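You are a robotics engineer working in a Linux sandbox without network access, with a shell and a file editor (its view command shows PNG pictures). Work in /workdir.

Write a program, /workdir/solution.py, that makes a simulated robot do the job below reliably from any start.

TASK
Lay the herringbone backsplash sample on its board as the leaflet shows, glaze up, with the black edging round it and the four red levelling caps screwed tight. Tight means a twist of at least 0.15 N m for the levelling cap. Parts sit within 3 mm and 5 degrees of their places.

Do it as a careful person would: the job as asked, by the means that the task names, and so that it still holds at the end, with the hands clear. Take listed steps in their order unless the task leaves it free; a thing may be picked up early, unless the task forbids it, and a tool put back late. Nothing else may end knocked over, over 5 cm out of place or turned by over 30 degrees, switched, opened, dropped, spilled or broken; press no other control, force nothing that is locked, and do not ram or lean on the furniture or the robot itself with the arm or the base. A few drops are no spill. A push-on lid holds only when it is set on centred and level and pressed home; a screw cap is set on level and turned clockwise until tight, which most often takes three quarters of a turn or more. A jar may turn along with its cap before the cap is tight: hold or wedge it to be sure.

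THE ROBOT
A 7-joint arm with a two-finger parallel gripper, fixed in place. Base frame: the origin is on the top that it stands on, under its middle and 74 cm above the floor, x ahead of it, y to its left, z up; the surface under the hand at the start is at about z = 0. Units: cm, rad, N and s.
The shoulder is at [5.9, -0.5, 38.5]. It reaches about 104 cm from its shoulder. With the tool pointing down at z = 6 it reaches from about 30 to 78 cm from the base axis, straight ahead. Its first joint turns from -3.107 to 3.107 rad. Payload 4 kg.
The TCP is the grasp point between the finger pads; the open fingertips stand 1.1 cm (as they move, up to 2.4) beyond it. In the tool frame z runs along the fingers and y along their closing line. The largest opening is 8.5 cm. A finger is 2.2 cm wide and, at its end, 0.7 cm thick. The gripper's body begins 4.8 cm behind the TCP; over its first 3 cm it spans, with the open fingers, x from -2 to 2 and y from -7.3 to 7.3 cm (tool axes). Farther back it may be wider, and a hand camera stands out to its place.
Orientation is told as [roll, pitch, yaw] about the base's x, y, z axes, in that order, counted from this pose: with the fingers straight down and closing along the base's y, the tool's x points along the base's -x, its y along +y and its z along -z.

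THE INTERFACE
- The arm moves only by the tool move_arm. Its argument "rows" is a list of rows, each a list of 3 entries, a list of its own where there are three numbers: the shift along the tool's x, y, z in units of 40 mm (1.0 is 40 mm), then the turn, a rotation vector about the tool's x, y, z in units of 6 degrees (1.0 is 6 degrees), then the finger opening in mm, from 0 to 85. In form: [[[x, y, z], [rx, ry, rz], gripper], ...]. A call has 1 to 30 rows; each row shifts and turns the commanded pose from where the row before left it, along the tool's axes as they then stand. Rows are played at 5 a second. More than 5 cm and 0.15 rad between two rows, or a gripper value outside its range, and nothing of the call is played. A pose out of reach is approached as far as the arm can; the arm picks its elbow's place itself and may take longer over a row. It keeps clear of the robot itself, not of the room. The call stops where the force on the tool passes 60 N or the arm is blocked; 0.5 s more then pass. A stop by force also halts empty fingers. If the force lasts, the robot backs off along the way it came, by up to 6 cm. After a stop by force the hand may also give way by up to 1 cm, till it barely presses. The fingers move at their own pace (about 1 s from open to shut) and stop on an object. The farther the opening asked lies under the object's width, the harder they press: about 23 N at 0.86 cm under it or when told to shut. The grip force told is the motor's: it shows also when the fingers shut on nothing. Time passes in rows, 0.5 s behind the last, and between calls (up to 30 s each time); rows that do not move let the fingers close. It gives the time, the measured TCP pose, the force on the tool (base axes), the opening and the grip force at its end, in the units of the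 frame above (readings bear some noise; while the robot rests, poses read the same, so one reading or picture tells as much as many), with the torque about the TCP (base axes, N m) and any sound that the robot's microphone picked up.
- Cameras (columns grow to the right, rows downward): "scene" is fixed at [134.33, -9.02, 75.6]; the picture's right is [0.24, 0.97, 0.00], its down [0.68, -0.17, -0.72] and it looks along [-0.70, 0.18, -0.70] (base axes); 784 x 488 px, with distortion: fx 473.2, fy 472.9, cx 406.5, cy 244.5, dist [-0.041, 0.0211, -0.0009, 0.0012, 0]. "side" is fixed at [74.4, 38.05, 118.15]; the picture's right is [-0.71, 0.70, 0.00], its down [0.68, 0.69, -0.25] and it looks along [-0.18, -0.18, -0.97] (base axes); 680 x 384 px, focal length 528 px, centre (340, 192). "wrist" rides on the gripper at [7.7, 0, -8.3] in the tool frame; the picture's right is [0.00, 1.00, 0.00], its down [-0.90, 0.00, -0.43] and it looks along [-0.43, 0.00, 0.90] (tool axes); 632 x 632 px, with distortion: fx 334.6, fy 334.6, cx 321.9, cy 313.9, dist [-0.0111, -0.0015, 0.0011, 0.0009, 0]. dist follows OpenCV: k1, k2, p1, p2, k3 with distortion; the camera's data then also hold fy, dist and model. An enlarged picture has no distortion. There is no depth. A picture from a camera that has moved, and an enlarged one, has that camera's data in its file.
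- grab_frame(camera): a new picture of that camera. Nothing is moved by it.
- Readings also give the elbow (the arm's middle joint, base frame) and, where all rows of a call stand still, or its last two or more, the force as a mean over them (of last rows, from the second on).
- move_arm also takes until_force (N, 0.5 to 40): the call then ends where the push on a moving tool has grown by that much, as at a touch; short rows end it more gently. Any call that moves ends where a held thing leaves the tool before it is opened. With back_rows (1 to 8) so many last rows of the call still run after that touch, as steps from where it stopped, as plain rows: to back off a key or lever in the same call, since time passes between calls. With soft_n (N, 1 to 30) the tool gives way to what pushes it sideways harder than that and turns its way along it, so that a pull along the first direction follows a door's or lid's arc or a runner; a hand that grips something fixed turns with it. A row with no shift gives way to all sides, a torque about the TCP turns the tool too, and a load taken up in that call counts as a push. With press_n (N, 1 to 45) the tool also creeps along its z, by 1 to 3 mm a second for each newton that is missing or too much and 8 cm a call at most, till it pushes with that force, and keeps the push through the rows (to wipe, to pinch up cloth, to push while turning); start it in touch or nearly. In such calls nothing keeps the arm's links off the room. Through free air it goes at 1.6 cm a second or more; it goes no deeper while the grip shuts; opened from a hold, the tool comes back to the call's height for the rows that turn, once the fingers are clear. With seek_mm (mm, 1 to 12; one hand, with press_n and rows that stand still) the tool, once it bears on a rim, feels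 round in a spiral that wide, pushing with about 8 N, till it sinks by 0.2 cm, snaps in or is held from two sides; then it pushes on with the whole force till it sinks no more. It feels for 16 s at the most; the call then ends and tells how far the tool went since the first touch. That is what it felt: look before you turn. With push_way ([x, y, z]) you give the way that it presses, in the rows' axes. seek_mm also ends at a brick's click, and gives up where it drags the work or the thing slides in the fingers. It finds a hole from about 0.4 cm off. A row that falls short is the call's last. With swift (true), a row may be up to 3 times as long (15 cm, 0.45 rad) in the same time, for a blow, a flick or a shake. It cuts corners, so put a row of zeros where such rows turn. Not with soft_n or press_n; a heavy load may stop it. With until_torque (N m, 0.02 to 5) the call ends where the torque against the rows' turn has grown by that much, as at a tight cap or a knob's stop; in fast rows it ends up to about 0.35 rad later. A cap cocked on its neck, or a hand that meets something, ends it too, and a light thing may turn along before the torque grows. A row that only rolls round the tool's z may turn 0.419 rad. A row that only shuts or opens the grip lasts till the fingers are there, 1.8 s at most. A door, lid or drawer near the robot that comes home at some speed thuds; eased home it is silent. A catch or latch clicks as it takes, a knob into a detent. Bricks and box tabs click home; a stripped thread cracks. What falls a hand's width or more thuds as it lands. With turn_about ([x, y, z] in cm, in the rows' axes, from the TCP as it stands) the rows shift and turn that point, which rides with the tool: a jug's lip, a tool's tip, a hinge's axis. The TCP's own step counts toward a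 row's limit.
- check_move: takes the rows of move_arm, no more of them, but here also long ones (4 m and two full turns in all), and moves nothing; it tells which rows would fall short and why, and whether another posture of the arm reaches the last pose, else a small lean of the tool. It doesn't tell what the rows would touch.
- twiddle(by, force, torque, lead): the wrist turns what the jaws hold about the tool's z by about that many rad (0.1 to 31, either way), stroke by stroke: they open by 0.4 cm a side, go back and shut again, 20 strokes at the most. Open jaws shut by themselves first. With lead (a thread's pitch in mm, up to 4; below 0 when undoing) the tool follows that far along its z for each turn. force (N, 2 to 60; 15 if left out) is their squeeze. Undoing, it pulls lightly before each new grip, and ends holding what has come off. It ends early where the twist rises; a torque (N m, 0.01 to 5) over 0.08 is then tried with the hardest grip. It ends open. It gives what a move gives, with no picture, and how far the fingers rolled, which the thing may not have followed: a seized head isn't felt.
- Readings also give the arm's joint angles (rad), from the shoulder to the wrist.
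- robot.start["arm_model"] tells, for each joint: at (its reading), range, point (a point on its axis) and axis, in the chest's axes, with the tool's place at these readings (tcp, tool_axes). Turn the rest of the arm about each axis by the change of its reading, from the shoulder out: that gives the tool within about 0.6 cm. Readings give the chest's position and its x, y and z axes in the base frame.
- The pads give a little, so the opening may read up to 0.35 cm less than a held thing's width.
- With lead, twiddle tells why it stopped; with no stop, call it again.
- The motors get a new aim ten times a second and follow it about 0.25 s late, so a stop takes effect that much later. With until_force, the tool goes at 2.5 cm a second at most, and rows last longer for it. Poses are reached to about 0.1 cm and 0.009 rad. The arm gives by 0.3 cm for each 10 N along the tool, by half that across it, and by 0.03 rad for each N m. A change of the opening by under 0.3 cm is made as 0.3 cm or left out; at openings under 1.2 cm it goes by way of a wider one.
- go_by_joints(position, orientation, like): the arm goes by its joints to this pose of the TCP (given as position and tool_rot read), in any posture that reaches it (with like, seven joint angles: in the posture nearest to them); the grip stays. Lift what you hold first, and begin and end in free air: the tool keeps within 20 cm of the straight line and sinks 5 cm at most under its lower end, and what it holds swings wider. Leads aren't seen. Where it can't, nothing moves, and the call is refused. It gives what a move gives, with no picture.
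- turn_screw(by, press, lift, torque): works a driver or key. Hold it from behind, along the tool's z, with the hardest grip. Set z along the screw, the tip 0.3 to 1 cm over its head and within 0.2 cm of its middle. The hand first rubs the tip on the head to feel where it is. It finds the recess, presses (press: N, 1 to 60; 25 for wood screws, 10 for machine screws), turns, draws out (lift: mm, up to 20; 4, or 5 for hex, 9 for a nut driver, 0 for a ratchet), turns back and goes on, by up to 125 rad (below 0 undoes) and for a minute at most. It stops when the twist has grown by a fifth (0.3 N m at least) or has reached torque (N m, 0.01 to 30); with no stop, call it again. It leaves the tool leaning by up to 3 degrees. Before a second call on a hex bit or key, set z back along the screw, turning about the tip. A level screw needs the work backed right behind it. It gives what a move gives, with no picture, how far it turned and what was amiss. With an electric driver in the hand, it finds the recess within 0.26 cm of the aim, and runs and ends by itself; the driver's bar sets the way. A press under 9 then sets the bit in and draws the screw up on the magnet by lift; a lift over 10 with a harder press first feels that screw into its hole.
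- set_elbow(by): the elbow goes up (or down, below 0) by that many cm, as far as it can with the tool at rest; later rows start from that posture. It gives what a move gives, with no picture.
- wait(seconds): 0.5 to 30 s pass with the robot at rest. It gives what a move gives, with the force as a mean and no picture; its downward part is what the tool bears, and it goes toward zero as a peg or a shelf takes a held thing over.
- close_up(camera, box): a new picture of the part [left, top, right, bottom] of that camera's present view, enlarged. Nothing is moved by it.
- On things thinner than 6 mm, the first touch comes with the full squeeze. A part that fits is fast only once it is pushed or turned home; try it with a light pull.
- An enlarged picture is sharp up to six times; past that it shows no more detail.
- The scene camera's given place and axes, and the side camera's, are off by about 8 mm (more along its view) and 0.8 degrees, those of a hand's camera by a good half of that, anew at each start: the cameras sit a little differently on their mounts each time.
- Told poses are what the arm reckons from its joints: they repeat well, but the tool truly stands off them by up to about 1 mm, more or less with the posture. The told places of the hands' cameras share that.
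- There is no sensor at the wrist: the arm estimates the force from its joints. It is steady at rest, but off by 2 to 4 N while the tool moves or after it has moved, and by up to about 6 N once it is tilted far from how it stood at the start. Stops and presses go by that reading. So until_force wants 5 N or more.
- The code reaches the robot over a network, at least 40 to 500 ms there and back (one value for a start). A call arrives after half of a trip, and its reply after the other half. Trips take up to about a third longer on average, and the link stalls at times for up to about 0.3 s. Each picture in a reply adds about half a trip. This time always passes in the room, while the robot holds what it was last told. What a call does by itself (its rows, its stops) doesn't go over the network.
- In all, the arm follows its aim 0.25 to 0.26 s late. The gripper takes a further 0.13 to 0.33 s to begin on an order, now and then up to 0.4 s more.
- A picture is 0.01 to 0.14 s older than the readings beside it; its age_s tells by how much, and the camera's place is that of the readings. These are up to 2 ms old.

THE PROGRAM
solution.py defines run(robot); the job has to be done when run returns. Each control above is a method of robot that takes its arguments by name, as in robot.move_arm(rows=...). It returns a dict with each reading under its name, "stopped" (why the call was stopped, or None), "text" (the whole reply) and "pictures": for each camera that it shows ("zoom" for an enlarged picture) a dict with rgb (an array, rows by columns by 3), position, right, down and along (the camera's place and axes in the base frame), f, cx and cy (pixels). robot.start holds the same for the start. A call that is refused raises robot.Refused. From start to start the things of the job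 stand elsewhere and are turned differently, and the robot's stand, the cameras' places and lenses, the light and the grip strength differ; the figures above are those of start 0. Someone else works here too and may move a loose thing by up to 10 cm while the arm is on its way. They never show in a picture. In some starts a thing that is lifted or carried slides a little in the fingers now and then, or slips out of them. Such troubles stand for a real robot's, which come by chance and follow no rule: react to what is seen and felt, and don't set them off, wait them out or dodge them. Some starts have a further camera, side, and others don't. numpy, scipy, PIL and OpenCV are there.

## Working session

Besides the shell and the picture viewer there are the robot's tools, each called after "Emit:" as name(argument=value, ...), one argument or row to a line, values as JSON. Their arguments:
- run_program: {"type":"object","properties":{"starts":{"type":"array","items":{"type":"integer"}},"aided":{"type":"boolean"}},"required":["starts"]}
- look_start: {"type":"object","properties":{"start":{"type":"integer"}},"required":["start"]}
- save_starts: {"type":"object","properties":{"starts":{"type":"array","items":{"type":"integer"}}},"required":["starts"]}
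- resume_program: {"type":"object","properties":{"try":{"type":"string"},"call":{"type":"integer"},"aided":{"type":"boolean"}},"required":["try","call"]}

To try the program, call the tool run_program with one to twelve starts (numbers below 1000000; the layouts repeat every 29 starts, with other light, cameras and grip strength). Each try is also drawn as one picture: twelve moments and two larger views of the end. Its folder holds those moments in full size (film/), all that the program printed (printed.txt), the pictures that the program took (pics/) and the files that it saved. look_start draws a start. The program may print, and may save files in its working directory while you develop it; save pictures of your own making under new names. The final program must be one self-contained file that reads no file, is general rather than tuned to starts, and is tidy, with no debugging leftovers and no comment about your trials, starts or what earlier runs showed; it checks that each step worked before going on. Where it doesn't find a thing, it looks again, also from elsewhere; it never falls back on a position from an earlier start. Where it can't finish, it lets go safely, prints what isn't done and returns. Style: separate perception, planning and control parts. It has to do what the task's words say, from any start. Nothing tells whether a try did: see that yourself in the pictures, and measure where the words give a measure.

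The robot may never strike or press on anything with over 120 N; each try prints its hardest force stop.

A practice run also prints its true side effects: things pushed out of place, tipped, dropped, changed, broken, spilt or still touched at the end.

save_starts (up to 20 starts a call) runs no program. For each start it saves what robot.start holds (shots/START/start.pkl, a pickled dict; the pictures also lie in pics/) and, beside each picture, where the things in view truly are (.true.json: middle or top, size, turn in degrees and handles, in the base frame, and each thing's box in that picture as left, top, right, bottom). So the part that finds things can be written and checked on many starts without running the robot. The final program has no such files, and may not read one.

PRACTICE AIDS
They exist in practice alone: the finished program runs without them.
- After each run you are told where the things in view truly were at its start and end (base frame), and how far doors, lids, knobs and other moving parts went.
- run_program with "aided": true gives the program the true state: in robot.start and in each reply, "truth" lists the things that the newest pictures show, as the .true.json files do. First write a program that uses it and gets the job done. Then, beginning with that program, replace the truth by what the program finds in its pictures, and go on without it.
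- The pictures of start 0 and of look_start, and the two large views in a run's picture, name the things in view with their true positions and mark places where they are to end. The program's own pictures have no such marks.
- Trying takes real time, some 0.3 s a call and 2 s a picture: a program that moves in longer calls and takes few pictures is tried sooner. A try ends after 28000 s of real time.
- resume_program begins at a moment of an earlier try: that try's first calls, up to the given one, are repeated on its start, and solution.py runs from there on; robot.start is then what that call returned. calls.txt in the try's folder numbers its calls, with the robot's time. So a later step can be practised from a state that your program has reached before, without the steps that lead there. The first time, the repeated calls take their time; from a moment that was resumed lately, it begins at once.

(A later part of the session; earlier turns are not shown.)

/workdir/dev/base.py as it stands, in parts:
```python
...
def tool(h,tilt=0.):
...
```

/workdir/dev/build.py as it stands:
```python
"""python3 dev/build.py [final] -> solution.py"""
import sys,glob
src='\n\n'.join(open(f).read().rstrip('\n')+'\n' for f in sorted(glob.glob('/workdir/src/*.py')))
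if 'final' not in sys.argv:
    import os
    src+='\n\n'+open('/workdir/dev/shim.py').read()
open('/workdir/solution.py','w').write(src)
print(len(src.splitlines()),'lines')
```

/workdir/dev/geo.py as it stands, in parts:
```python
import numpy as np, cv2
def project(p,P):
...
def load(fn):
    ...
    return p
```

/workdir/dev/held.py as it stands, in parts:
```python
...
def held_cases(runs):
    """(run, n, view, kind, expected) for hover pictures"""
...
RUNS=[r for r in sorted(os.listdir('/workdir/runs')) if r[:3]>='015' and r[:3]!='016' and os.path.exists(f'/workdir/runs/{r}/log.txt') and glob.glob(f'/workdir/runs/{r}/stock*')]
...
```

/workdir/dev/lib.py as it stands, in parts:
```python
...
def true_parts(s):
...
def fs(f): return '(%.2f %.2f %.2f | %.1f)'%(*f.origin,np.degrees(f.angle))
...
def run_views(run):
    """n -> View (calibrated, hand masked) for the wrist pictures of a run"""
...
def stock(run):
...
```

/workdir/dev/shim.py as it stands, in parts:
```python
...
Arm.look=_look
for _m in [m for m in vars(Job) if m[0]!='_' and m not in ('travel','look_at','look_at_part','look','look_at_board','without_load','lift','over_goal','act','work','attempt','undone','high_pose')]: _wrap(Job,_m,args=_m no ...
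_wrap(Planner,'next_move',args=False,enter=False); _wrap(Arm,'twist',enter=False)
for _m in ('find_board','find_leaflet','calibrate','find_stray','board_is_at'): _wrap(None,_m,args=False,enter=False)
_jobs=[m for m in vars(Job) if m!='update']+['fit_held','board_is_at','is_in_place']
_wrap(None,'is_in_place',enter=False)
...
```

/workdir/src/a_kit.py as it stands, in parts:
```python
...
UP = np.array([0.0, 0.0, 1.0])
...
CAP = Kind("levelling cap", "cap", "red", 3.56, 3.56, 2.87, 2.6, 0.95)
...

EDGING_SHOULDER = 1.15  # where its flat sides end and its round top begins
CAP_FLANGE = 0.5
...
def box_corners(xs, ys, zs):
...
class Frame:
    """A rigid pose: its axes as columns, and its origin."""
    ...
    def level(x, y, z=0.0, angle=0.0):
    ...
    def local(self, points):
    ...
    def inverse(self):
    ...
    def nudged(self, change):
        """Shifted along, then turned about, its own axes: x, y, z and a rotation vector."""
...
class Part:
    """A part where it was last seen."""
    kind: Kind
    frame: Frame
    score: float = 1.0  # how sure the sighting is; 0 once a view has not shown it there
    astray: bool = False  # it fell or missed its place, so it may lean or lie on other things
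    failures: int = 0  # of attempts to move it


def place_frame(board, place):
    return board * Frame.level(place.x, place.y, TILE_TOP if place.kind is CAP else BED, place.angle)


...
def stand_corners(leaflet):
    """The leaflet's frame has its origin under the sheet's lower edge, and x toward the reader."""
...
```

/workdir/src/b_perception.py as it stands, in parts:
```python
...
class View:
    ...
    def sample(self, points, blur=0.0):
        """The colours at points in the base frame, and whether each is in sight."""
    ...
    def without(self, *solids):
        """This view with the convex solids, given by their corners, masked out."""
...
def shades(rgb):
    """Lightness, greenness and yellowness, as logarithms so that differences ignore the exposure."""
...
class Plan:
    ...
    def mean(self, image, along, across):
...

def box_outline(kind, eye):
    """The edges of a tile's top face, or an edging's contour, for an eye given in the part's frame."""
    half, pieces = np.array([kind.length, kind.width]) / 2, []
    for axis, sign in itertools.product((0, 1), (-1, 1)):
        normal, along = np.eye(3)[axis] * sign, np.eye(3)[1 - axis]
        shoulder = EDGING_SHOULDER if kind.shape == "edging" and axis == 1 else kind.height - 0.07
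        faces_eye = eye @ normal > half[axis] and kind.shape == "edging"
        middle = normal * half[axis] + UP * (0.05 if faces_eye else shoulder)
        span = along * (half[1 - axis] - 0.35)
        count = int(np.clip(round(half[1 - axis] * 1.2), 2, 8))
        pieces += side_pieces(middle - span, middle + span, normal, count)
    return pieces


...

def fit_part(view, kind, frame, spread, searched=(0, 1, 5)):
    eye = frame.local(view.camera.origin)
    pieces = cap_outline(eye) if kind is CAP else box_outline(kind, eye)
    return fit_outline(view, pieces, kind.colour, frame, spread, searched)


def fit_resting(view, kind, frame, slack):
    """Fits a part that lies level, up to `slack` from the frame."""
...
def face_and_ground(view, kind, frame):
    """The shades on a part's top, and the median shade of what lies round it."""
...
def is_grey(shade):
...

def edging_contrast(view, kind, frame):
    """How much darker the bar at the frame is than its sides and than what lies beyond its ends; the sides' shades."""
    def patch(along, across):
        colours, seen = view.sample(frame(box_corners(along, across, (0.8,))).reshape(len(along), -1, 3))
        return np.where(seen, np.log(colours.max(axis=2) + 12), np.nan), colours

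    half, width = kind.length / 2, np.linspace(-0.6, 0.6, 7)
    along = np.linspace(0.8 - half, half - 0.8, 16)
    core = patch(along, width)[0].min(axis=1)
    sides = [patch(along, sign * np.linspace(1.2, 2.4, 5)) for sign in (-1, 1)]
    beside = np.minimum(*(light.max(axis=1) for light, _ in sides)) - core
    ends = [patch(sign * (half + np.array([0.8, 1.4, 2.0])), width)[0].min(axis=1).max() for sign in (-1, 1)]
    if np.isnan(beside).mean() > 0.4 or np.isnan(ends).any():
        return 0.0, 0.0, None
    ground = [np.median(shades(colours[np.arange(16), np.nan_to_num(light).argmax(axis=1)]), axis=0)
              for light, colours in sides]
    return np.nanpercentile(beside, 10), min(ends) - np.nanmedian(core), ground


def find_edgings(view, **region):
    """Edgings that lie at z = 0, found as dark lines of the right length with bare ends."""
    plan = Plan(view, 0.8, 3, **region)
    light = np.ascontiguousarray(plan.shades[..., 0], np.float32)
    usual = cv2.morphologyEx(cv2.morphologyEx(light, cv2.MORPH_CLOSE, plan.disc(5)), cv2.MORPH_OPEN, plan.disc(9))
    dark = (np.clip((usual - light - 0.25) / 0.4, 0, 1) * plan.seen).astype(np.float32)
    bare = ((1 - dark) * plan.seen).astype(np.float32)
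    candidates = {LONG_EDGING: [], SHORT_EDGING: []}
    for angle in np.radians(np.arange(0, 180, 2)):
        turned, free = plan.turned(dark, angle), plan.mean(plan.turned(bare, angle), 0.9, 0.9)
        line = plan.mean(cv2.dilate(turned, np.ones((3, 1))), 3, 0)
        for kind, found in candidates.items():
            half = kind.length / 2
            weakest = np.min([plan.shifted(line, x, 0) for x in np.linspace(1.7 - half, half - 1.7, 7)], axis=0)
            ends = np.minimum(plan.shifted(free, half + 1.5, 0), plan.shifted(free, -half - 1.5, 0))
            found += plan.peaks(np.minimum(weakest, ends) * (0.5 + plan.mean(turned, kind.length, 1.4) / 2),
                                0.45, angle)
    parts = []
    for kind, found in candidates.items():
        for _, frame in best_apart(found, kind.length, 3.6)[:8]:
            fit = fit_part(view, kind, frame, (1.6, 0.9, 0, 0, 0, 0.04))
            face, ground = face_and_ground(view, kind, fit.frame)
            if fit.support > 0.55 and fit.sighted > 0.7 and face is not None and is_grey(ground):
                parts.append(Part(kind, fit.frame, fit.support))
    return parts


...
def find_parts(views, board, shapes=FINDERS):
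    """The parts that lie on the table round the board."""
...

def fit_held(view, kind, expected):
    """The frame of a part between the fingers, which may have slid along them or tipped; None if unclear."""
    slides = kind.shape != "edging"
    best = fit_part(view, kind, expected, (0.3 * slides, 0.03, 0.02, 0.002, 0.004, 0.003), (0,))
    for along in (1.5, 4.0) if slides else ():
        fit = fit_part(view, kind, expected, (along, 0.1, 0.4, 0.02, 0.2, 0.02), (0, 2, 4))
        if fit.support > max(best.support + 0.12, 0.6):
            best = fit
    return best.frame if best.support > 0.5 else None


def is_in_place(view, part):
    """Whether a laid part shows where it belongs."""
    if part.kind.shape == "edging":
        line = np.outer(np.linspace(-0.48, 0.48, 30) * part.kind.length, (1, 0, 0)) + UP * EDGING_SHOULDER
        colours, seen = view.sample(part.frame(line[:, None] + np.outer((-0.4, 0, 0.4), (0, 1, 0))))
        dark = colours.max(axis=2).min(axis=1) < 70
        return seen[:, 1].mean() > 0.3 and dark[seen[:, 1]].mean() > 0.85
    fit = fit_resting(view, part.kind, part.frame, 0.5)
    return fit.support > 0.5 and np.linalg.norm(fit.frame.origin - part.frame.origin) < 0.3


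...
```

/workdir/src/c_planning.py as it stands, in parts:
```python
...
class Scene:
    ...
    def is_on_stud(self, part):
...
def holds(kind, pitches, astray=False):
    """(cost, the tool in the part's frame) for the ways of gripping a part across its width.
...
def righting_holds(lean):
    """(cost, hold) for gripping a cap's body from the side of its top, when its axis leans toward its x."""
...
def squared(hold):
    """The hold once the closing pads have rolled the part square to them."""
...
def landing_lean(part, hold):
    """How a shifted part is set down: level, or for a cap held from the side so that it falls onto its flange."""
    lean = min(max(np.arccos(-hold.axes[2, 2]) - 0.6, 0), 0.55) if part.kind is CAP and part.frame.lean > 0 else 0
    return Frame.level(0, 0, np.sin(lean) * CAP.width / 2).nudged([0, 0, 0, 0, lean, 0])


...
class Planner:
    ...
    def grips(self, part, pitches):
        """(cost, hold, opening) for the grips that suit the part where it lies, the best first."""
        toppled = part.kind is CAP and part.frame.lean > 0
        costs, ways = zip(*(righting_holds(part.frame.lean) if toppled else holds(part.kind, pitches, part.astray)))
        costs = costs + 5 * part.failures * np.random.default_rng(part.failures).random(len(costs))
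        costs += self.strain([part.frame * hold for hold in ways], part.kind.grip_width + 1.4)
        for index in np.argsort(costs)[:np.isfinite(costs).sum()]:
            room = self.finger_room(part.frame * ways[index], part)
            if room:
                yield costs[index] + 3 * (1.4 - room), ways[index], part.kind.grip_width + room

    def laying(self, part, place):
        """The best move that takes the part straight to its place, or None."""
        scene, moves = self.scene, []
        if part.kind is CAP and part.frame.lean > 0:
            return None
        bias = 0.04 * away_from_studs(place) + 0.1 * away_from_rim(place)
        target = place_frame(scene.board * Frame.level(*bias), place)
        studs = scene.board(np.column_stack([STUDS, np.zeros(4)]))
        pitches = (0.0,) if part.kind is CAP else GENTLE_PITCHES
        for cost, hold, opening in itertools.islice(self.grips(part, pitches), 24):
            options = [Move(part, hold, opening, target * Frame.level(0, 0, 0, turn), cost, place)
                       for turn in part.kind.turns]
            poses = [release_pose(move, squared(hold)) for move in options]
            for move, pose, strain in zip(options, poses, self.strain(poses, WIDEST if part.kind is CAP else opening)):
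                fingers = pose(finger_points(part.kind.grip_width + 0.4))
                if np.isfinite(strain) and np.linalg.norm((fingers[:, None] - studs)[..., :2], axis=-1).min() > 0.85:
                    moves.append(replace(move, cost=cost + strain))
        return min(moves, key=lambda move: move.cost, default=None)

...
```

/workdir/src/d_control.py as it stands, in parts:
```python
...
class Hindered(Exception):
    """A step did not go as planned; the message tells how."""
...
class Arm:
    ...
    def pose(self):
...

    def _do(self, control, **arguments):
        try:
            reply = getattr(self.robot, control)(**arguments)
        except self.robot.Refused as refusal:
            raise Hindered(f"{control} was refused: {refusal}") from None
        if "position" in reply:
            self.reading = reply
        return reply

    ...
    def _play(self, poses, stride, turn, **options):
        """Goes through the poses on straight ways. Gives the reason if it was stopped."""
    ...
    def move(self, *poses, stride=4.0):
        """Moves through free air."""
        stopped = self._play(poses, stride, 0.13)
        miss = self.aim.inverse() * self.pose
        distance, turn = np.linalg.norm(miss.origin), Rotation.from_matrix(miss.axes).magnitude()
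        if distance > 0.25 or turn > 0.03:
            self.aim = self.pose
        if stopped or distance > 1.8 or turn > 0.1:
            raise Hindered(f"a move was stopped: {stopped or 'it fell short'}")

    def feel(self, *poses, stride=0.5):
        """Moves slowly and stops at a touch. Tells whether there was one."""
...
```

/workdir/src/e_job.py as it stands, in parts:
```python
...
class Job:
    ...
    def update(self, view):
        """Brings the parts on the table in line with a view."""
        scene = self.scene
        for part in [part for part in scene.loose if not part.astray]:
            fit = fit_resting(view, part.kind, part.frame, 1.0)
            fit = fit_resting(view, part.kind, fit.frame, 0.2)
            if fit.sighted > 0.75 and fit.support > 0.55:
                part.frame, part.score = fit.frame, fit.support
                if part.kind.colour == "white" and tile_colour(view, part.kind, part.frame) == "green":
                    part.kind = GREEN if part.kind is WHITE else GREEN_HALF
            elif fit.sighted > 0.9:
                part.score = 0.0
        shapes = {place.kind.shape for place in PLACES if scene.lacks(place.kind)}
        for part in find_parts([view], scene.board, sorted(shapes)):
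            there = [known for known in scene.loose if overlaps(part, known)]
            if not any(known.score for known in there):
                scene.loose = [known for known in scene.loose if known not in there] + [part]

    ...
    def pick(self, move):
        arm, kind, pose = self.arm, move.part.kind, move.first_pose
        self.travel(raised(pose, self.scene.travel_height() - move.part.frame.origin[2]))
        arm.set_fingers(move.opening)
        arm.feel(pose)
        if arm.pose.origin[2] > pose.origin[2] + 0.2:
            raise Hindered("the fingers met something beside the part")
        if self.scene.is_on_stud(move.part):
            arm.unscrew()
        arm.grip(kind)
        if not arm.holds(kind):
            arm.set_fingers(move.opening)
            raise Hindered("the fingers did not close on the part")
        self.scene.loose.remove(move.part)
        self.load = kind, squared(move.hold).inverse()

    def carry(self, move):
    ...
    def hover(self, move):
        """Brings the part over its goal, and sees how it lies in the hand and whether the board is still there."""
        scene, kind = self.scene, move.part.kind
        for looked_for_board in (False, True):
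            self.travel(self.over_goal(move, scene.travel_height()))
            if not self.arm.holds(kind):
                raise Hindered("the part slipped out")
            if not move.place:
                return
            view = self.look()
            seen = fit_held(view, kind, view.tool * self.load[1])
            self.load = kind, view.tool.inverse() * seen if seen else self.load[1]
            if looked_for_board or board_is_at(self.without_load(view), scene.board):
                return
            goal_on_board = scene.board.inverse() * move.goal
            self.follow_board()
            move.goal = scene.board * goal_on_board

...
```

View /workdir/pics/t17.png

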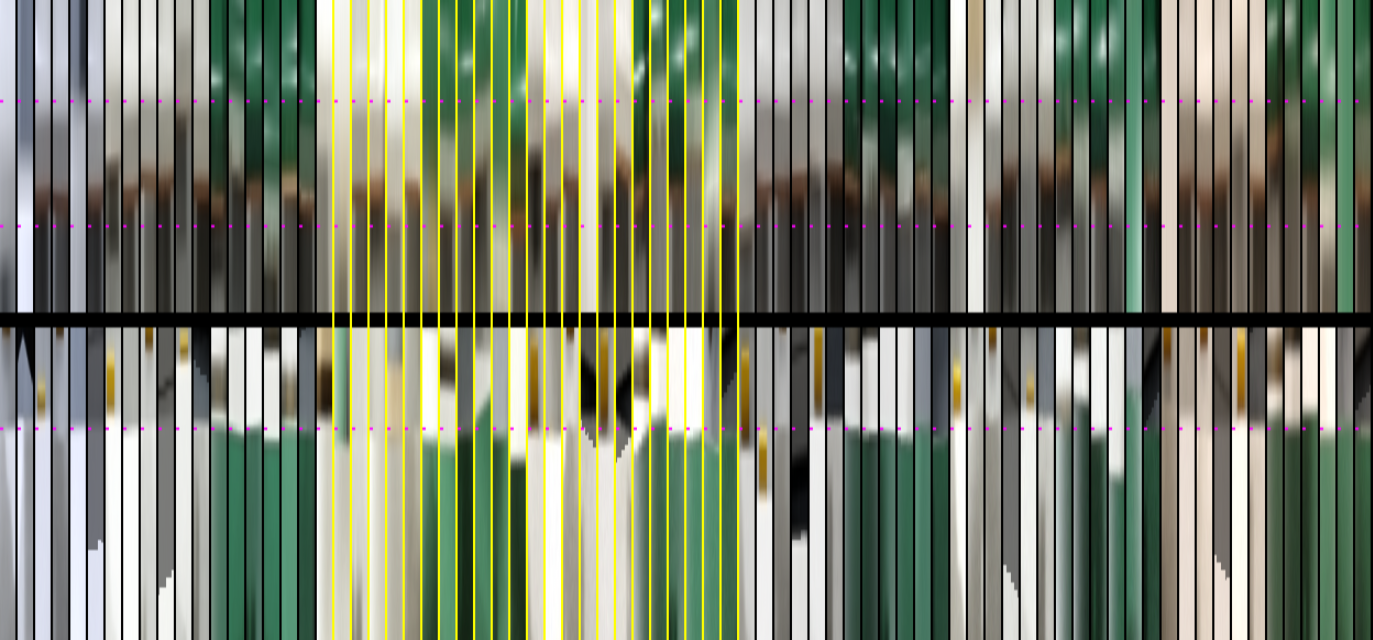

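```bash
cd /workdir && python3 - <<'E'
def sub(f,a,b):
    s=open(f).read(); assert s.count(a)==1,(f,a,s.count(a)); open(f,'w').write(s.replace(a,b))
B='src/b_perception.py'
sub('src/a_kit.py','''EDGING_SHOULDER = 1.15''','''GLAZE_FOOT = 0.36  # how far down a tile's sides the glaze reaches
EDGING_SHOULDER = 1.15''')
sub(B,'''    """The edges of a tile's top face, or an edging's contour, for an eye given in the part's frame."""
    half, pieces = np.array([kind.length, kind.width]) / 2, []
''','''    """The contour of a tile's glaze or of an edging, for an eye given in the part's frame."""
    half, pieces = np.array([kind.length, kind.width]) / 2, []
    foot = GLAZE_FOOT if kind.shape == "tile" else 0.05
''')
sub(B,'''        faces_eye = eye @ normal > half[axis] and kind.shape == "edging"
        middle = normal * half[axis] + UP * (0.05 if faces_eye else shoulder)
''','''        middle = normal * half[axis] + UP * (foot if eye @ normal > half[axis] else shoulder)
''')
sub(B,'''            fit = fit_part(view, kind, frame, (1.6, 0.9, 0, 0, 0, 0.04))
            face, ground = face_and_ground(view, kind, fit.frame)
            if fit.support > 0.55 and fit.sighted > 0.7 and face is not None and is_grey(ground):
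                parts.append(Part(kind, fit.frame, fit.support))
''','''            fit = fit_part(view, kind, frame, (1.6, 0.9, 0, 0, 0, 0.04))
            if fit.support > 0.55 and fit.sighted > 0.7 and is_edging(view, kind, fit.frame, on_table=not region):
                parts.append(Part(kind, fit.frame, fit.support))
''')
s=open(B).read(); i=s.index('def edging_contrast'); j=s.index('def find_edgings')
s=s[:i]+'''def is_edging(view, kind, frame, on_table=True):
    """Whether a bar shows at the frame that is darker than its sides and ends where it should."""
    def patch(along, across):
        colours, seen = view.sample(frame(box_corners(along, across, (0.8,))).reshape(len(along), -1, 3))
        return np.where(seen, np.log(colours.max(axis=2) + 12), np.nan), colours

    half, width = kind.length / 2, np.linspace(-0.6, 0.6, 7)
    along = np.linspace(0.8 - half, half - 0.8, 16)
    core = patch(along, width)[0].min(axis=1)
    sides = [patch(along, sign * np.linspace(1.2, 2.4, 5)) for sign in (-1, 1)]
    contrast = np.minimum(*(light.max(axis=1) for light, _ in sides)) - core
    ends = [patch(sign * (half + np.array([0.8, 1.4, 2.0])), width)[0].min(axis=1).max() for sign in (-1, 1)]
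    if np.isnan(contrast).mean() > 0.4 or np.isnan(ends).any():
        return False
    left, right = (np.median(shades(colours[np.arange(len(along)), np.nan_to_num(light).argmax(axis=1)]), axis=0)
                   for light, colours in sides)
    contrast = np.nanpercentile(contrast, 10)
    bare = is_grey(left) and is_grey(right) and np.abs(left - right)[1:].max() < 0.12
    return contrast > 0.45 and min(ends) - np.nanmedian(core) > 0.65 * contrast and (bare or not on_table)


'''+s[j:]
open(B,'w').write(s)
sub('src/e_job.py','''            if fit.sighted > 0.75 and fit.support > 0.55:
''','''            if (fit.sighted > 0.75 and fit.support > 0.55
                    and (part.kind.shape != "edging" or is_edging(view, part.kind, fit.frame))):
''')
sub('src/a_kit.py','''    failures: int = 0  # of attempts to move it
''','''    failures: int = 0  # of attempts to move it

    @property
    def is_toppled(self):
        return self.kind is CAP and self.frame.lean > 0.1
''')
P='src/c_planning.py'
sub(P,"if part.kind is CAP and part.frame.lean > 0 else 0","if part.is_toppled else 0")
sub(P,'''        toppled = part.kind is CAP and part.frame.lean > 0
        costs, ways = zip(*(righting_holds(part.frame.lean) if toppled else holds(part.kind, pitches, part.astray)))
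''','''        options = righting_holds(part.frame.lean) if part.is_toppled else holds(part.kind, pitches, part.astray)
        costs, ways = zip(*options)
''')
sub(P,"        if part.kind is CAP and part.frame.lean > 0:\n","        if part.is_toppled:\n")
E
cd dev; cat > t18.py <<'E'
from held import *
for run,n,v,k,e in held_cases(RUNS):
    if k.shape=='edging': continue
    out=[]
    for sp,se in (((0.3, 0.03, 0.02, 0.002, 0.004, 0.003), (0,)),((1.5, 0.1, 0.4, 0.02, 0.2, 0.02), (0, 2, 4))):
        eye=e.local(v.camera.origin); ax=int(np.argmax(np.abs(eye[:2]))); turn=Frame.level(0,0,0,np.arctan2(*(np.sign(eye[:2])*(np.arange(2)==ax))[::-1]))
        f=fit_part(v,k,e*turn,sp,se); d=(e*turn).inverse()*f.frame
        out.append('x%5.2f z%5.2f p%6.3f s%.2f/%.2f'%(d.origin[0],d.origin[2],Rotation.from_matrix(d.axes).as_rotvec()[1],f.support,f.sighted))
        if len(out)==1: first=(abs(d.origin[0]),f.support)
    if first[0]>.1 or f.support>first[1]+.1: print(run[-4:],n,k.name[:10].ljust(10),'eye%.1f'%abs(eye[ax]),ax,' | '.join(out))
E
python3 t18.py
```

```text
1170 55 white tile eye1.3 0 x-0.10 z-0.01 p-0.000 s1.00/0.67 | x-0.10 z-0.05 p 0.007 s1.00/0.72
1170 70 white tile eye10.0 0 x-0.20 z-0.01 p-0.005 s1.00/0.61 | x-0.14 z-0.19 p 0.039 s1.00/0.78
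1172 35 white tile eye7.8 0 x-0.11 z 0.01 p 0.001 s0.90/0.56 | x-0.04 z 0.04 p 0.006 s1.00/0.56
1172 111 white tile eye7.8 0 x-0.15 z 0.00 p-0.000 s0.70/0.56 | x-0.12 z 0.24 p 0.020 s1.00/0.56
1172 149 green tile eye9.9 0 x 0.01 z 0.01 p 0.003 s0.70/0.56 | x-0.21 z-0.30 p 0.044 s1.00/0.72
1172 327 levelling  eye6.5 0 x 0.12 z-0.01 p 0.001 s1.00/0.52 | x 0.03 z-0.02 p 0.061 s1.00/0.48
1172 352 levelling  eye6.6 0 x 0.11 z 0.01 p-0.000 s1.00/0.52 | x 0.17 z 0.19 p 0.035 s1.00/0.52
1172 402 levelling  eye5.8 0 x-0.10 z 0.01 p-0.000 s1.00/0.41 | x-0.02 z 0.24 p 0.047 s1.00/0.45
1180 104 white half eye8.0 1 x 0.03 z-0.00 p 0.000 s0.50/0.50 | x-0.52 z 0.30 p 0.242 s1.00/0.50
1180 149 white tile eye10.2 0 x-0.01 z 0.00 p 0.001 s0.80/0.56 | x-0.32 z-0.38 p 0.043 s0.91/0.61
1180 297 green tile eye7.9 0 x-0.22 z-0.00 p-0.000 s0.90/0.56 | x-0.24 z-0.04 p 0.001 s1.00/0.56
1180 359 green half eye7.9 0 x 0.14 z-0.01 p-0.001 s0.50/0.50 | x 0.16 z-0.03 p-0.030 s1.00/0.50
2031 111 white tile eye5.8 0 x 0.14 z 0.01 p-0.001 s1.00/0.50 | x 0.15 z 0.15 p-0.001 s1.00/0.50
2031 204 green tile eye9.9 0 x-0.01 z-0.00 p-0.000 s0.82/0.61 | x-0.54 z-0.63 p 0.105 s1.00/0.61
2031 240 green tile eye7.9 0 x-0.18 z-0.02 p-0.004 s1.00/0.56 | x-0.27 z-0.15 p 0.004 s1.00/0.61
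2031 304 green tile eye5.7 0 x-0.03 z-0.01 p-0.001 s0.75/0.67 | x-0.05 z-0.20 p 0.006 s1.00/0.67
2040 48 white tile eye8.2 0 x 0.10 z-0.01 p-0.002 s1.00/0.72 | x 0.03 z-0.15 p 0.011 s1.00/0.78
2040 81 white tile eye10.2 0 x 0.02 z-0.01 p-0.002 s0.54/0.72 | x-0.09 z-0.35 p-0.022 s1.00/0.78
2040 251 green tile eye10.2 0 x-0.04 z-0.00 p-0.001 s0.86/0.78 | x-0.38 z-0.47 p 0.050 s1.00/0.78
2040 269 green tile eye8.2 0 x-0.05 z-0.02 p-0.003 s0.85/0.72 | x-0.18 z-0.19 p 0.006 s1.00/0.72
2040 307 green tile eye8.1 0 x 0.01 z-0.02 p-0.003 s0.69/0.72 | x-0.14 z-0.17 p 0.001 s1.00/0.72
2040 351 green half eye8.1 1 x 0.05 z-0.00 p-0.001 s0.75/0.67 | x-0.06 z-0.16 p 0.014 s0.88/0.67
2052 36 white tile eye6.9 0 x-0.11 z 0.01 p 0.000 s0.82/0.61 | x 0.01 z 0.07 p 0.005 s0.91/0.61
2052 73 white half eye6.9 1 x 0.07 z-0.00 p 0.000 s0.50/0.50 | x-0.33 z 0.12 p 0.112 s0.67/0.50
2052 154 white tile eye7.0 0 x-0.18 z 0.00 p 0.000 s1.00/0.61 | x-0.18 z-0.01 p 0.002 s1.00/0.61
2052 202 green tile eye9.0 0 x-0.10 z-0.01 p-0.003 s1.00/0.50 | x-0.18 z-0.11 p 0.006 s1.00/0.50
2052 220 green tile eye6.8 0 x-0.27 z 0.00 p-0.002 s0.82/0.61 | x-0.06 z 0.15 p-0.003 s1.00/0.61
2052 275 green tile eye6.9 0 x-0.09 z-0.00 p 0.000 s0.55/0.61 | x-0.18 z-0.46 p 0.009 s1.00/0.61
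2052 307 green tile eye4.8 0 x 0.07 z 0.00 p-0.000 s0.58/0.67 | x 0.06 z 0.23 p 0.019 s1.00/0.67
2052 628 levelling  eye5.8 1 x 0.02 z 0.01 p-0.001 s0.79/0.48 | x 0.10 z 0.22 p 0.010 s1.00/0.48
2055 36 white tile eye5.1 0 x 0.11 z 0.00 p-0.000 s0.50/0.67 | x 0.11 z 0.33 p-0.006 s0.92/0.67
2055 198 green tile eye9.3 0 x-0.18 z-0.01 p-0.002 s0.80/0.56 | x-0.51 z-0.46 p 0.050 s1.00/0.56
2055 232 green tile eye7.2 0 x-0.11 z-0.02 p-0.004 s1.00/0.61 | x-0.20 z-0.17 p 0.008 s1.00/0.61
2055 250 green half eye7.2 1 x-0.00 z 0.00 p 0.001 s0.50/0.50 | x-0.04 z 0.04 p 0.043 s1.00/0.50
2055 288 green tile eye5.1 0 x-0.03 z 0.01 p 0.001 s0.58/0.67 | x 0.25 z 0.21 p 0.013 s1.00/0.67
2055 496 levelling  eye7.2 0 x-0.23 z 0.00 p-0.000 s0.54/0.46 | x-0.04 z 0.35 p-0.027 s0.92/0.43
```

```bash
cd /workdir/dev; cat > t19.py <<'E'
from held import *
for run in ('015_start1180','015_start1172'):
  log=open(f'/workdir/runs/{run}/log.txt').read().split('\n')
  for r,n,v,k,e in held_cases([run]):
    i=next(i for i,l in enumerate(log) if l.strip().startswith('#%d pic'%n)); T=re.findall(r'([a-z ]+) \[(\S+), (\S+), (\S+)\] y(\S+) t([^;]+);',log[i-1])
    T=[t for t in T if float(t[3])>4]
    if not T: continue
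    t=T[0]; c=np.array([*map(float,t[1:4])]); eye=e.local(v.camera.origin); ax=int(np.argmax(np.abs(eye[:2]))); turn=Frame.level(0,0,0,np.arctan2(*(np.sign(eye[:2])*(np.arange(2)==ax))[::-1]))
    print(run[-4:],n,k.name.ljust(16),((e*turn).local(c)-UP*k.height/2).round(2),'yaw',t[4],'%.1f'%np.degrees(e.angle),'tilt',t[5],'eye%.1f'%abs(eye[ax]))
E
python3 t19.py; grep -c . /workdir/runs/015_start1180/printed.txt; grep -h "left the tool" /workdir/runs/017_start2031/texts.txt | cut -c1-600 | head -2
```

```text
1180 49 white tile       [-0.04  0.09  0.  ] yaw 133.0 133.3 tilt 0 eye7.0
1180 86 white tile       [ 0.02  0.13 -0.1 ] yaw 133.0 133.4 tilt 0 eye5.9
1180 104 white half tile  [ 0.15 -0.03 -0.08] yaw 134.0 133.5 tilt 0 eye8.0
1180 149 white tile       [-0.02  0.1  -0.02] yaw 134.0 133.5 tilt 0 eye10.2
1180 177 white tile       [ 0.08  0.1  -0.07] yaw 134.0 133.6 tilt 0 eye8.0
1180 209 white half tile  [ 0.09 -0.   -0.05] yaw -46.0 43.7 tilt 0 eye8.0
1180 229 green tile       [ 0.25 -0.02 -0.05] yaw 44.0 -136.4 tilt 0 eye5.9
1180 247 green tile       [ 0.19 -0.   -0.08] yaw 44.0 -136.5 tilt 0 eye8.0
1180 265 green half tile  [ 0.13  0.   -0.1 ] yaw -47.0 43.4 tilt 0 eye8.0
1180 297 green tile       [ 0.12 -0.02  0.07] yaw -136.0 -136.5 tilt 3 eye7.9
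1180 323 green tile       [ 0.27 -0.03  0.03] yaw 43.0 43.2 tilt 0 eye5.9
1180 359 green half tile  [ 0.3  -0.02 -0.18] yaw -47.0 43.2 tilt 0 eye7.9
1180 379 long edging      [ 0.15 -0.05 -0.08] yaw 134.0 43.9 tilt 0 eye7.9
1180 400 short edging     [-0.02  0.08 -0.26] yaw 44.0 -46.5 tilt 0 eye8.0
1180 421 short edging     [ 0.08  0.07 -0.1 ] yaw 44.0 -46.4 tilt 0 eye8.0
1172 35 white tile       [ 0.04  0.13 -0.06] yaw 1.0 -179.1 tilt 0 eye7.8
1172 54 white tile       [ 0.06  0.08 -0.08] yaw -180.0 -179.2 tilt 0 eye9.9
1172 72 white half tile  [ 0.01  0.07 -0.01] yaw 0.0 90.5 tilt 0 eye7.8
1172 92 white tile       [ 0.03  0.05 -0.04] yaw -180.0 -179.4 tilt 0 eye9.9
1172 111 white tile       [-0.02  0.07  0.27] yaw -179.0 -179.2 tilt 0 eye7.8
1172 129 white half tile  [0.1 0.1 0. ] yaw 1.0 90.5 tilt 0 eye7.8
1172 149 green tile       [0.   0.08 0.  ] yaw 91.0 91.0 tilt 0 eye9.9
1172 167 green tile       [ 0.1  -0.1  -0.04] yaw -89.0 -89.3 tilt 1 eye7.8
1172 186 green half tile  [ 0.12  0.07 -0.03] yaw 91.0 0.6 tilt 0 eye7.8
1172 206 green tile       [ 0.3  -0.11 -0.04] yaw 91.0 90.9 tilt 0 eye7.8
1172 224 green tile       [ 0.09 -0.03 -0.03] yaw -90.0 -89.5 tilt 1 eye9.9
1172 242 green half tile  [ 0.09  0.12 -0.04] yaw 1.0 -89.5 tilt 0 eye7.8
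1172 262 long edging      [ 0.15 -0.08  0.02] yaw -180.0 -89.8 tilt 0 eye7.8
1172 283 short edging     [ 0.06  0.13 -0.05] yaw 90.0 0.6 tilt 0 eye7.8
1172 304 short edging     [ 0.07  0.07 -0.06] yaw -90.0 0.6 tilt 0 eye7.9
0
stopped in row 10: the held thing left the tool; the commanded pose is now the measured one
stopped in row 5: the held thing left the tool; the commanded pose is now the measured one
```

```bash
cd /workdir && python3 - <<'E'
def sub(f,a,b):
    s=open(f).read(); assert s.count(a)==1,(f,a,s.count(a)); open(f,'w').write(s.replace(a,b))
B='src/b_perception.py'; J='src/e_job.py'; C='src/d_control.py'
s=open(B).read(); i=s.index('def fit_held'); j=s.index('def is_in_place')
s=s[:i]+'''def fit_held(view, kind, expected):
    """The frame of a tile or cap between the fingers: as expected, unless it has clearly slid along them or tipped."""
    turn = Frame.level(0, 0, 0, (expected.inverse() * view.tool).angle + np.pi)
    best = fit_part(view, kind, expected * turn, (0.2, 0.05, 0.15, 0.002, 0.015, 0.005), (0, 2))
    best.frame = expected * turn
    for along in (1.5, 4.0):
        fit = fit_part(view, kind, expected * turn, (along, 0.1, 0.1, 0.02, 0.2, 0.02), (0, 4))
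        if fit.support > max(best.support + 0.15, 0.7):
            best = fit
    return best.frame * turn.inverse()


'''+s[j:]
open(B,'w').write(s)
sub(J,'''            seen = fit_held(view, kind, view.tool * self.load[1])
            self.load = kind, view.tool.inverse() * seen if seen else self.load[1]
''','''            if kind.shape != "edging":
                self.load = kind, view.tool.inverse() * fit_held(view, kind, view.tool * self.load[1])
''')
sub(J,'''        if self.scene.is_on_stud(move.part):
''','''        along, _, deeper = pose.local(arm.aim.origin)
        if self.scene.is_on_stud(move.part):
''')
sub(J,'''        self.load = kind, squared(move.hold).inverse()
''','''        self.load = kind, squared(move.hold).nudged([along, 0, deeper, 0, 0, 0]).inverse()
''')
sub(C,'''        stopped = self._play(poses, stride, 0.13)
        miss = self.aim.inverse() * self.pose
        distance, turn = np.linalg.norm(miss.origin), Rotation.from_matrix(miss.axes).magnitude()
        if distance > 0.25 or turn > 0.03:
            self.aim = self.pose
        if stopped or distance > 1.8 or turn > 0.1:
            raise Hindered(f"a move was stopped: {stopped or 'it fell short'}")
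''','''        stopped = self._play(poses, stride, 0.13)
        if not self.is_at_aim(0.25, 0.03):
            self._do("wait", seconds=1.0)
        arrived = not stopped and self.is_at_aim(1.8, 0.1)
        if not self.is_at_aim(0.25, 0.03):
            self.aim = self.pose
        if not arrived:
            raise Hindered(f"a move was stopped: {stopped or 'it fell short'}")
''')
sub(C,'''    def _do(self, control, **arguments):''','''    def is_at_aim(self, distance, turn):
        miss = self.aim.inverse() * self.pose
        return np.linalg.norm(miss.origin) < distance and Rotation.from_matrix(miss.axes).magnitude() < turn

    def _do(self, control, **arguments):''')
E
cd dev; cat > t20.py <<'E'
from held import *
rng=np.random.default_rng(0); bad=0;N=0;errs=[]
for run,n,v,k,e in held_cases(RUNS):
    if k.shape=='edging': continue
    d=e.inverse()*fit_held(v,k,e); N+=1
    if np.abs(d.origin).max()>.01: print(run,n,k.name,d.origin.round(2),round(d.lean,3))
    for s in (rng.choice([-1,1])*.5,rng.choice([-1,1])*rng.uniform(.8,2.5)):
        if k is CAP: s*=.4
        e2=Frame(e.axes,e.origin+s*v.tool.axes[:,0]); f=fit_held(v,k,e2); errs.append((abs(s),np.linalg.norm(f.origin-e.origin),k.length))
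errs=np.array(errs); print(N)
for L in (10.3,4.9,3.56):
    for lo,hi in ((0,.51),(.51,3)) if L>4 else ((0,.21),(.21,3)):
        x=errs[(errs[:,2]==L)&(errs[:,0]>lo)&(errs[:,0]<=hi),1]; print(L,lo,hi,len(x),np.percentile(x,[50,75,90,100]).round(2))
E
python3 t20.py
```

```text
015_start1172 111 white tile [0.2  0.01 0.07] 0.044
015_start1180 104 white half tile [0.   0.77 0.03] 0.32
015_start1180 177 white tile [0.2  0.03 0.03] 0.045
015_start1180 297 green tile [ 0.23  0.07 -0.02] 0.018
017_start2040 81 white tile [-0.1   0.08 -0.08] 0.049
017_start2052 307 green tile [ 0.05 -0.04  0.2 ] 0.025
103
10.3 0 0.51 53 [0.24 0.5  0.5  0.5 ]
10.3 0.51 3 53 [0.15 0.29 0.67 2.39]
4.9 0 0.51 25 [0.18 0.5  0.67 2.51]
4.9 0.51 3 25 [0.1  0.77 2.05 2.2 ]
3.56 0 0.21 25 [0.2  0.2  0.2  0.26]
3.56 0.21 3 25 [0.08 0.15 0.8  1.  ]
```

```bash
cd /workdir && python3 - <<'E'
def sub(f,a,b):
    s=open(f).read(); assert s.count(a)==1,(f,a,s.count(a)); open(f,'w').write(s.replace(a,b))
B='src/b_perception.py'
sub(B,'''    best.frame = expected * turn
''','''    best.frame, tipping = expected * turn, 0.2 if kind.length > kind.width else 0.05
''')
sub(B,"(along, 0.1, 0.1, 0.02, 0.2, 0.02), (0, 4))","(along, 0.1, 0.1, 0.02, tipping, 0.02), (0, 4))")
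E
cd dev; python3 t20.py; cat > t21.py <<'E'
from held import *
for run in (sys.argv[1:] or RUNS):
    V=run_views(run); b,l,parts,s=stock(run); lay=int(run.split('start')[1])
    T=true_parts(lay); views=[V[n].without(stand_corners(l)) for n in s['views']]
    F=find_parts(views,b); out=[]
    for t in T:
        m=[p for p in F if p.kind is t.kind and np.linalg.norm(p.frame.origin-t.frame.origin)<1.5]
        out.append('%.1f'%m[0].score if m else 'MISS '+t.kind.name+fs(t.frame))
        if m: F.remove(m[0])
    print(run,' '.join(out),'| extra',[(p.kind.name,p.frame.origin[:2].round().tolist(),round(p.score,1)) if p.kind is not CAP else round(p.score,1) for p in F])
E
python3 t21.py
```

```text
015_start1172 111 white tile [0.2  0.01 0.07] 0.044
015_start1180 177 white tile [0.2  0.03 0.03] 0.045
015_start1180 297 green tile [ 0.23  0.07 -0.02] 0.018
017_start2031 81 white half tile [-0.02  0.    0.  ] 0.004
017_start2040 81 white tile [-0.1   0.08 -0.08] 0.049
017_start2052 307 green tile [ 0.05 -0.04  0.2 ] 0.025
103
10.3 0 0.51 53 [0.24 0.5  0.5  0.5 ]
10.3 0.51 3 53 [0.15 0.29 0.67 2.39]
4.9 0 0.51 25 [0.09 0.5  0.5  0.5 ]
4.9 0.51 3 25 [0.05 0.17 1.89 2.2 ]
3.56 0 0.21 25 [0.2  0.2  0.2  0.26]
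3.56 0.21 3 25 [0.07 0.11 0.37 0.56]
015_start1170 5.2 1.8 1.0 2.8 1.0 4.5 3.6 2.8 1.5 3.2 2.5 2.3 3.5 2.0 2.6 | extra [np.float64(6.0), np.float64(3.0), np.float64(6.0), np.float64(5.0)]
015_start1172 4.6 4.5 2.9 3.5 3.5 6.6 3.5 4.2 2.7 2.7 1.8 2.8 4.7 3.1 4.6 | extra [np.float64(6.0), np.float64(5.0), np.float64(5.0), np.float64(5.0)]
015_start1180 5.7 1.0 1.0 3.3 1.7 5.8 3.8 2.9 1.6 2.5 4.1 3.5 2.9 3.1 1.9 | extra [np.float64(6.0), np.float64(5.9), np.float64(4.0), np.float64(5.0), ('white half tile', [8.0, 53.0], np.float64(0.7))]
017_start2031 3.5 1.9 1.0 2.8 1.0 5.9 3.7 2.8 1.7 2.8 5.5 1.6 1.9 2.5 2.8 | extra [np.float64(4.0), np.float64(5.0), np.float64(5.0), np.float64(5.0)]
017_start2040 5.5 1.8 1.0 2.8 1.0 5.3 3.6 2.8 1.6 3.1 2.5 2.6 3.6 3.0 2.7 | extra [np.float64(5.0), np.float64(6.0), np.float64(5.0), np.float64(3.0), ('white tile', [104.0, 12.0], np.float64(0.8)), ('white tile', [2.0, -15.0], np.float64(0.7)), np.float64(0.3)]
017_start2052 4.3 1.8 0.8 2.8 3.8 5.2 2.2 2.8 0.7 4.2 4.6 2.5 1.6 2.5 2.7 | extra [np.float64(6.0), np.float64(4.0), np.float64(5.0), np.float64(4.0)]
017_start2055 4.0 2.0 1.0 2.5 1.9 5.0 3.6 4.9 2.9 3.2 4.5 1.7 2.5 2.4 1.0 | extra [np.float64(4.0), np.float64(5.0), np.float64(4.0), np.float64(3.0)]
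```

```bash
cd /workdir/dev; cat > t22.py <<'E'
from held import *
import lib
R=[]
for run in RUNS:
    V=run_views(run); b,l,parts,s=stock(run); lay=int(run.split('start')[1])
    T=[t for t in true_parts(lay) if t.kind.shape=='tile']
    for n in V.ns:
        if n>330 or V.widths[n]<8: continue
        v=V[n].without(stand_corners(l))
        for t in T:
            eye=t.frame.local(v.camera.origin); d=np.linalg.norm(eye)
            if d>32 and n not in s['views']: continue
            row=[]
            for foot in (.93,.65,.36):
                lib.GLAZE_FOOT=foot
                f=fit_resting(v,t.kind,t.frame,.5); f=fit_resting(v,t.kind,f.frame,.2)
                row.append((*(f.frame.origin-t.frame.origin)[:2],f.support,f.sighted))
            row=np.array(row)
            if row[:,2].max()>.8 and row[:,3].min()>.75 and np.abs(row[:,:2]).max()<.6:
                u=(v.camera.origin-t.frame.origin)[:2]
                R.append((run,d<32,t.kind.colour,u/np.linalg.norm(u),np.linalg.norm(u)/v.camera.origin[2],row))
for close in (True,False):
  for col in ('white','green'):
    S=[r for r in R if r[1]==close and r[2]==col]
    for k in range(3):
        mean={run:np.mean([r[5][k,:2] for r in R if r[0]==run and r[1]],axis=0) for run in RUNS}
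        E=np.array([r[5][k,:2]-mean[r[0]] for r in S]); U=np.array([r[3] for r in S]); tw=(E*U).sum(axis=1)
        print('close' if close else 'far',col,len(S),'foot',(.93,.65,.36)[k],'toward eye %.3f sd %.3f rms %.3f support %.2f p10 %.2f'%(tw.mean(),tw.std(),np.sqrt((E**2).sum(1).mean()),np.mean([r[5][k,2] for r in S]),np.percentile([r[5][k,2] for r in S],10)))
E
python3 t22.py
```

```text
close white 71 foot 0.93 toward eye -0.024 sd 0.089 rms 0.123 support 1.00 p10 1.00
close white 71 foot 0.65 toward eye -0.049 sd 0.100 rms 0.142 support 0.97 p10 0.83
close white 71 foot 0.36 toward eye -0.041 sd 0.090 rms 0.129 support 0.94 p10 0.73
close green 123 foot 0.93 toward eye -0.046 sd 0.059 rms 0.101 support 0.97 p10 0.89
close green 123 foot 0.65 toward eye -0.078 sd 0.112 rms 0.159 support 0.82 p10 0.67
close green 123 foot 0.36 toward eye -0.059 sd 0.093 rms 0.137 support 0.81 p10 0.67
far white 138 foot 0.93 toward eye -0.050 sd 0.059 rms 0.091 support 1.00 p10 1.00
far white 138 foot 0.65 toward eye -0.129 sd 0.079 rms 0.160 support 1.00 p10 1.00
far white 138 foot 0.36 toward eye -0.153 sd 0.089 rms 0.185 support 0.92 p10 0.75
far green 174 foot 0.93 toward eye -0.049 sd 0.055 rms 0.088 support 1.00 p10 1.00
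far green 174 foot 0.65 toward eye -0.109 sd 0.082 rms 0.149 support 0.99 p10 1.00
far green 174 foot 0.36 toward eye -0.161 sd 0.144 rms 0.228 support 0.80 p10 0.56
```

```bash
cd /workdir && python3 - <<'E'
def sub(f,a,b):
    s=open(f).read(); assert s.count(a)==1,(f,a,s.count(a)); open(f,'w').write(s.replace(a,b))
B='src/b_perception.py'
sub(B,'''def box_outline(kind, eye):
    """The contour of a tile's glaze or of an edging, for an eye given in the part's frame."""
    half, pieces = np.array([kind.length, kind.width]) / 2, []
    foot = GLAZE_FOOT if kind.shape == "tile" else 0.05
''','''def box_outline(kind, eye, held=False):
    """An edging's contour or a tile's top face, for an eye given in the part's frame.

    On a held tile, the edge that stands out toward the eye is the one where its glaze ends.
    """
    half, pieces = np.array([kind.length, kind.width]) / 2, []
    foot = 0.05 if kind.shape == "edging" else GLAZE_FOOT if held else kind.height - 0.07
''')
sub(B,'''def fit_part(view, kind, frame, spread, searched=(0, 1, 5)):''','''def fit_part(view, kind, frame, spread, searched=(0, 1, 5), held=False):''')
sub(B,"else box_outline(kind, eye)","else box_outline(kind, eye, held)")
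sub(B,"0.015, 0.005), (0, 2))","0.015, 0.005), (0, 2), held=True)")
sub(B,"tipping, 0.02), (0, 4))","tipping, 0.02), (0, 4), held=True)")
E
cd dev; python3 t21.py | cut -c1-100; sed -i "s/'over_goal','act','work','attempt'/'over_goal','act','work','attempt'/" shim.py; sed -i "s/_wrap(Planner,'next_move'/_wrap(None,'fit_held',enter=False); _wrap(Planner,'next_move'/; s/_jobs=\[m for m in vars(Job) if m!='update'\]+\['fit_held',/_jobs=[m for m in vars(Job) if m!='update']+[/" shim.py; cd ..; python3 dev/build.py
```

```text
015_start1170 6.0 2.0 1.0 3.0 1.0 5.0 5.0 4.8 2.0 4.9 4.7 3.0 3.5 2.0 2.6 | extra [np.float64(6.0), 
015_start1172 5.0 5.0 2.9 4.0 4.0 7.0 4.0 5.0 3.0 4.0 4.8 4.0 4.7 3.1 4.6 | extra [np.float64(6.0), 
015_start1180 6.0 1.0 1.0 4.0 2.0 6.0 5.0 4.8 2.0 3.9 5.0 4.0 2.9 3.1 1.9 | extra [np.float64(6.0), 
017_start2031 4.0 2.0 1.0 3.0 1.0 6.0 5.0 6.0 2.0 4.8 6.0 2.0 1.9 2.5 2.8 | extra [np.float64(4.0), 
017_start2040 6.0 2.0 1.0 3.0 1.0 5.8 4.9 4.8 2.0 4.7 4.8 3.0 3.6 3.0 2.7 | extra [np.float64(5.0), 
017_start2052 5.0 2.0 1.0 3.0 4.0 6.0 2.9 3.0 2.0 5.0 5.9 3.7 1.6 2.5 2.7 | extra [np.float64(6.0), 
017_start2055 5.0 2.0 1.0 3.0 2.0 5.0 5.0 6.0 3.0 4.0 6.0 2.0 2.5 2.4 1.0 | extra [np.float64(4.0), 
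2236 lines
```

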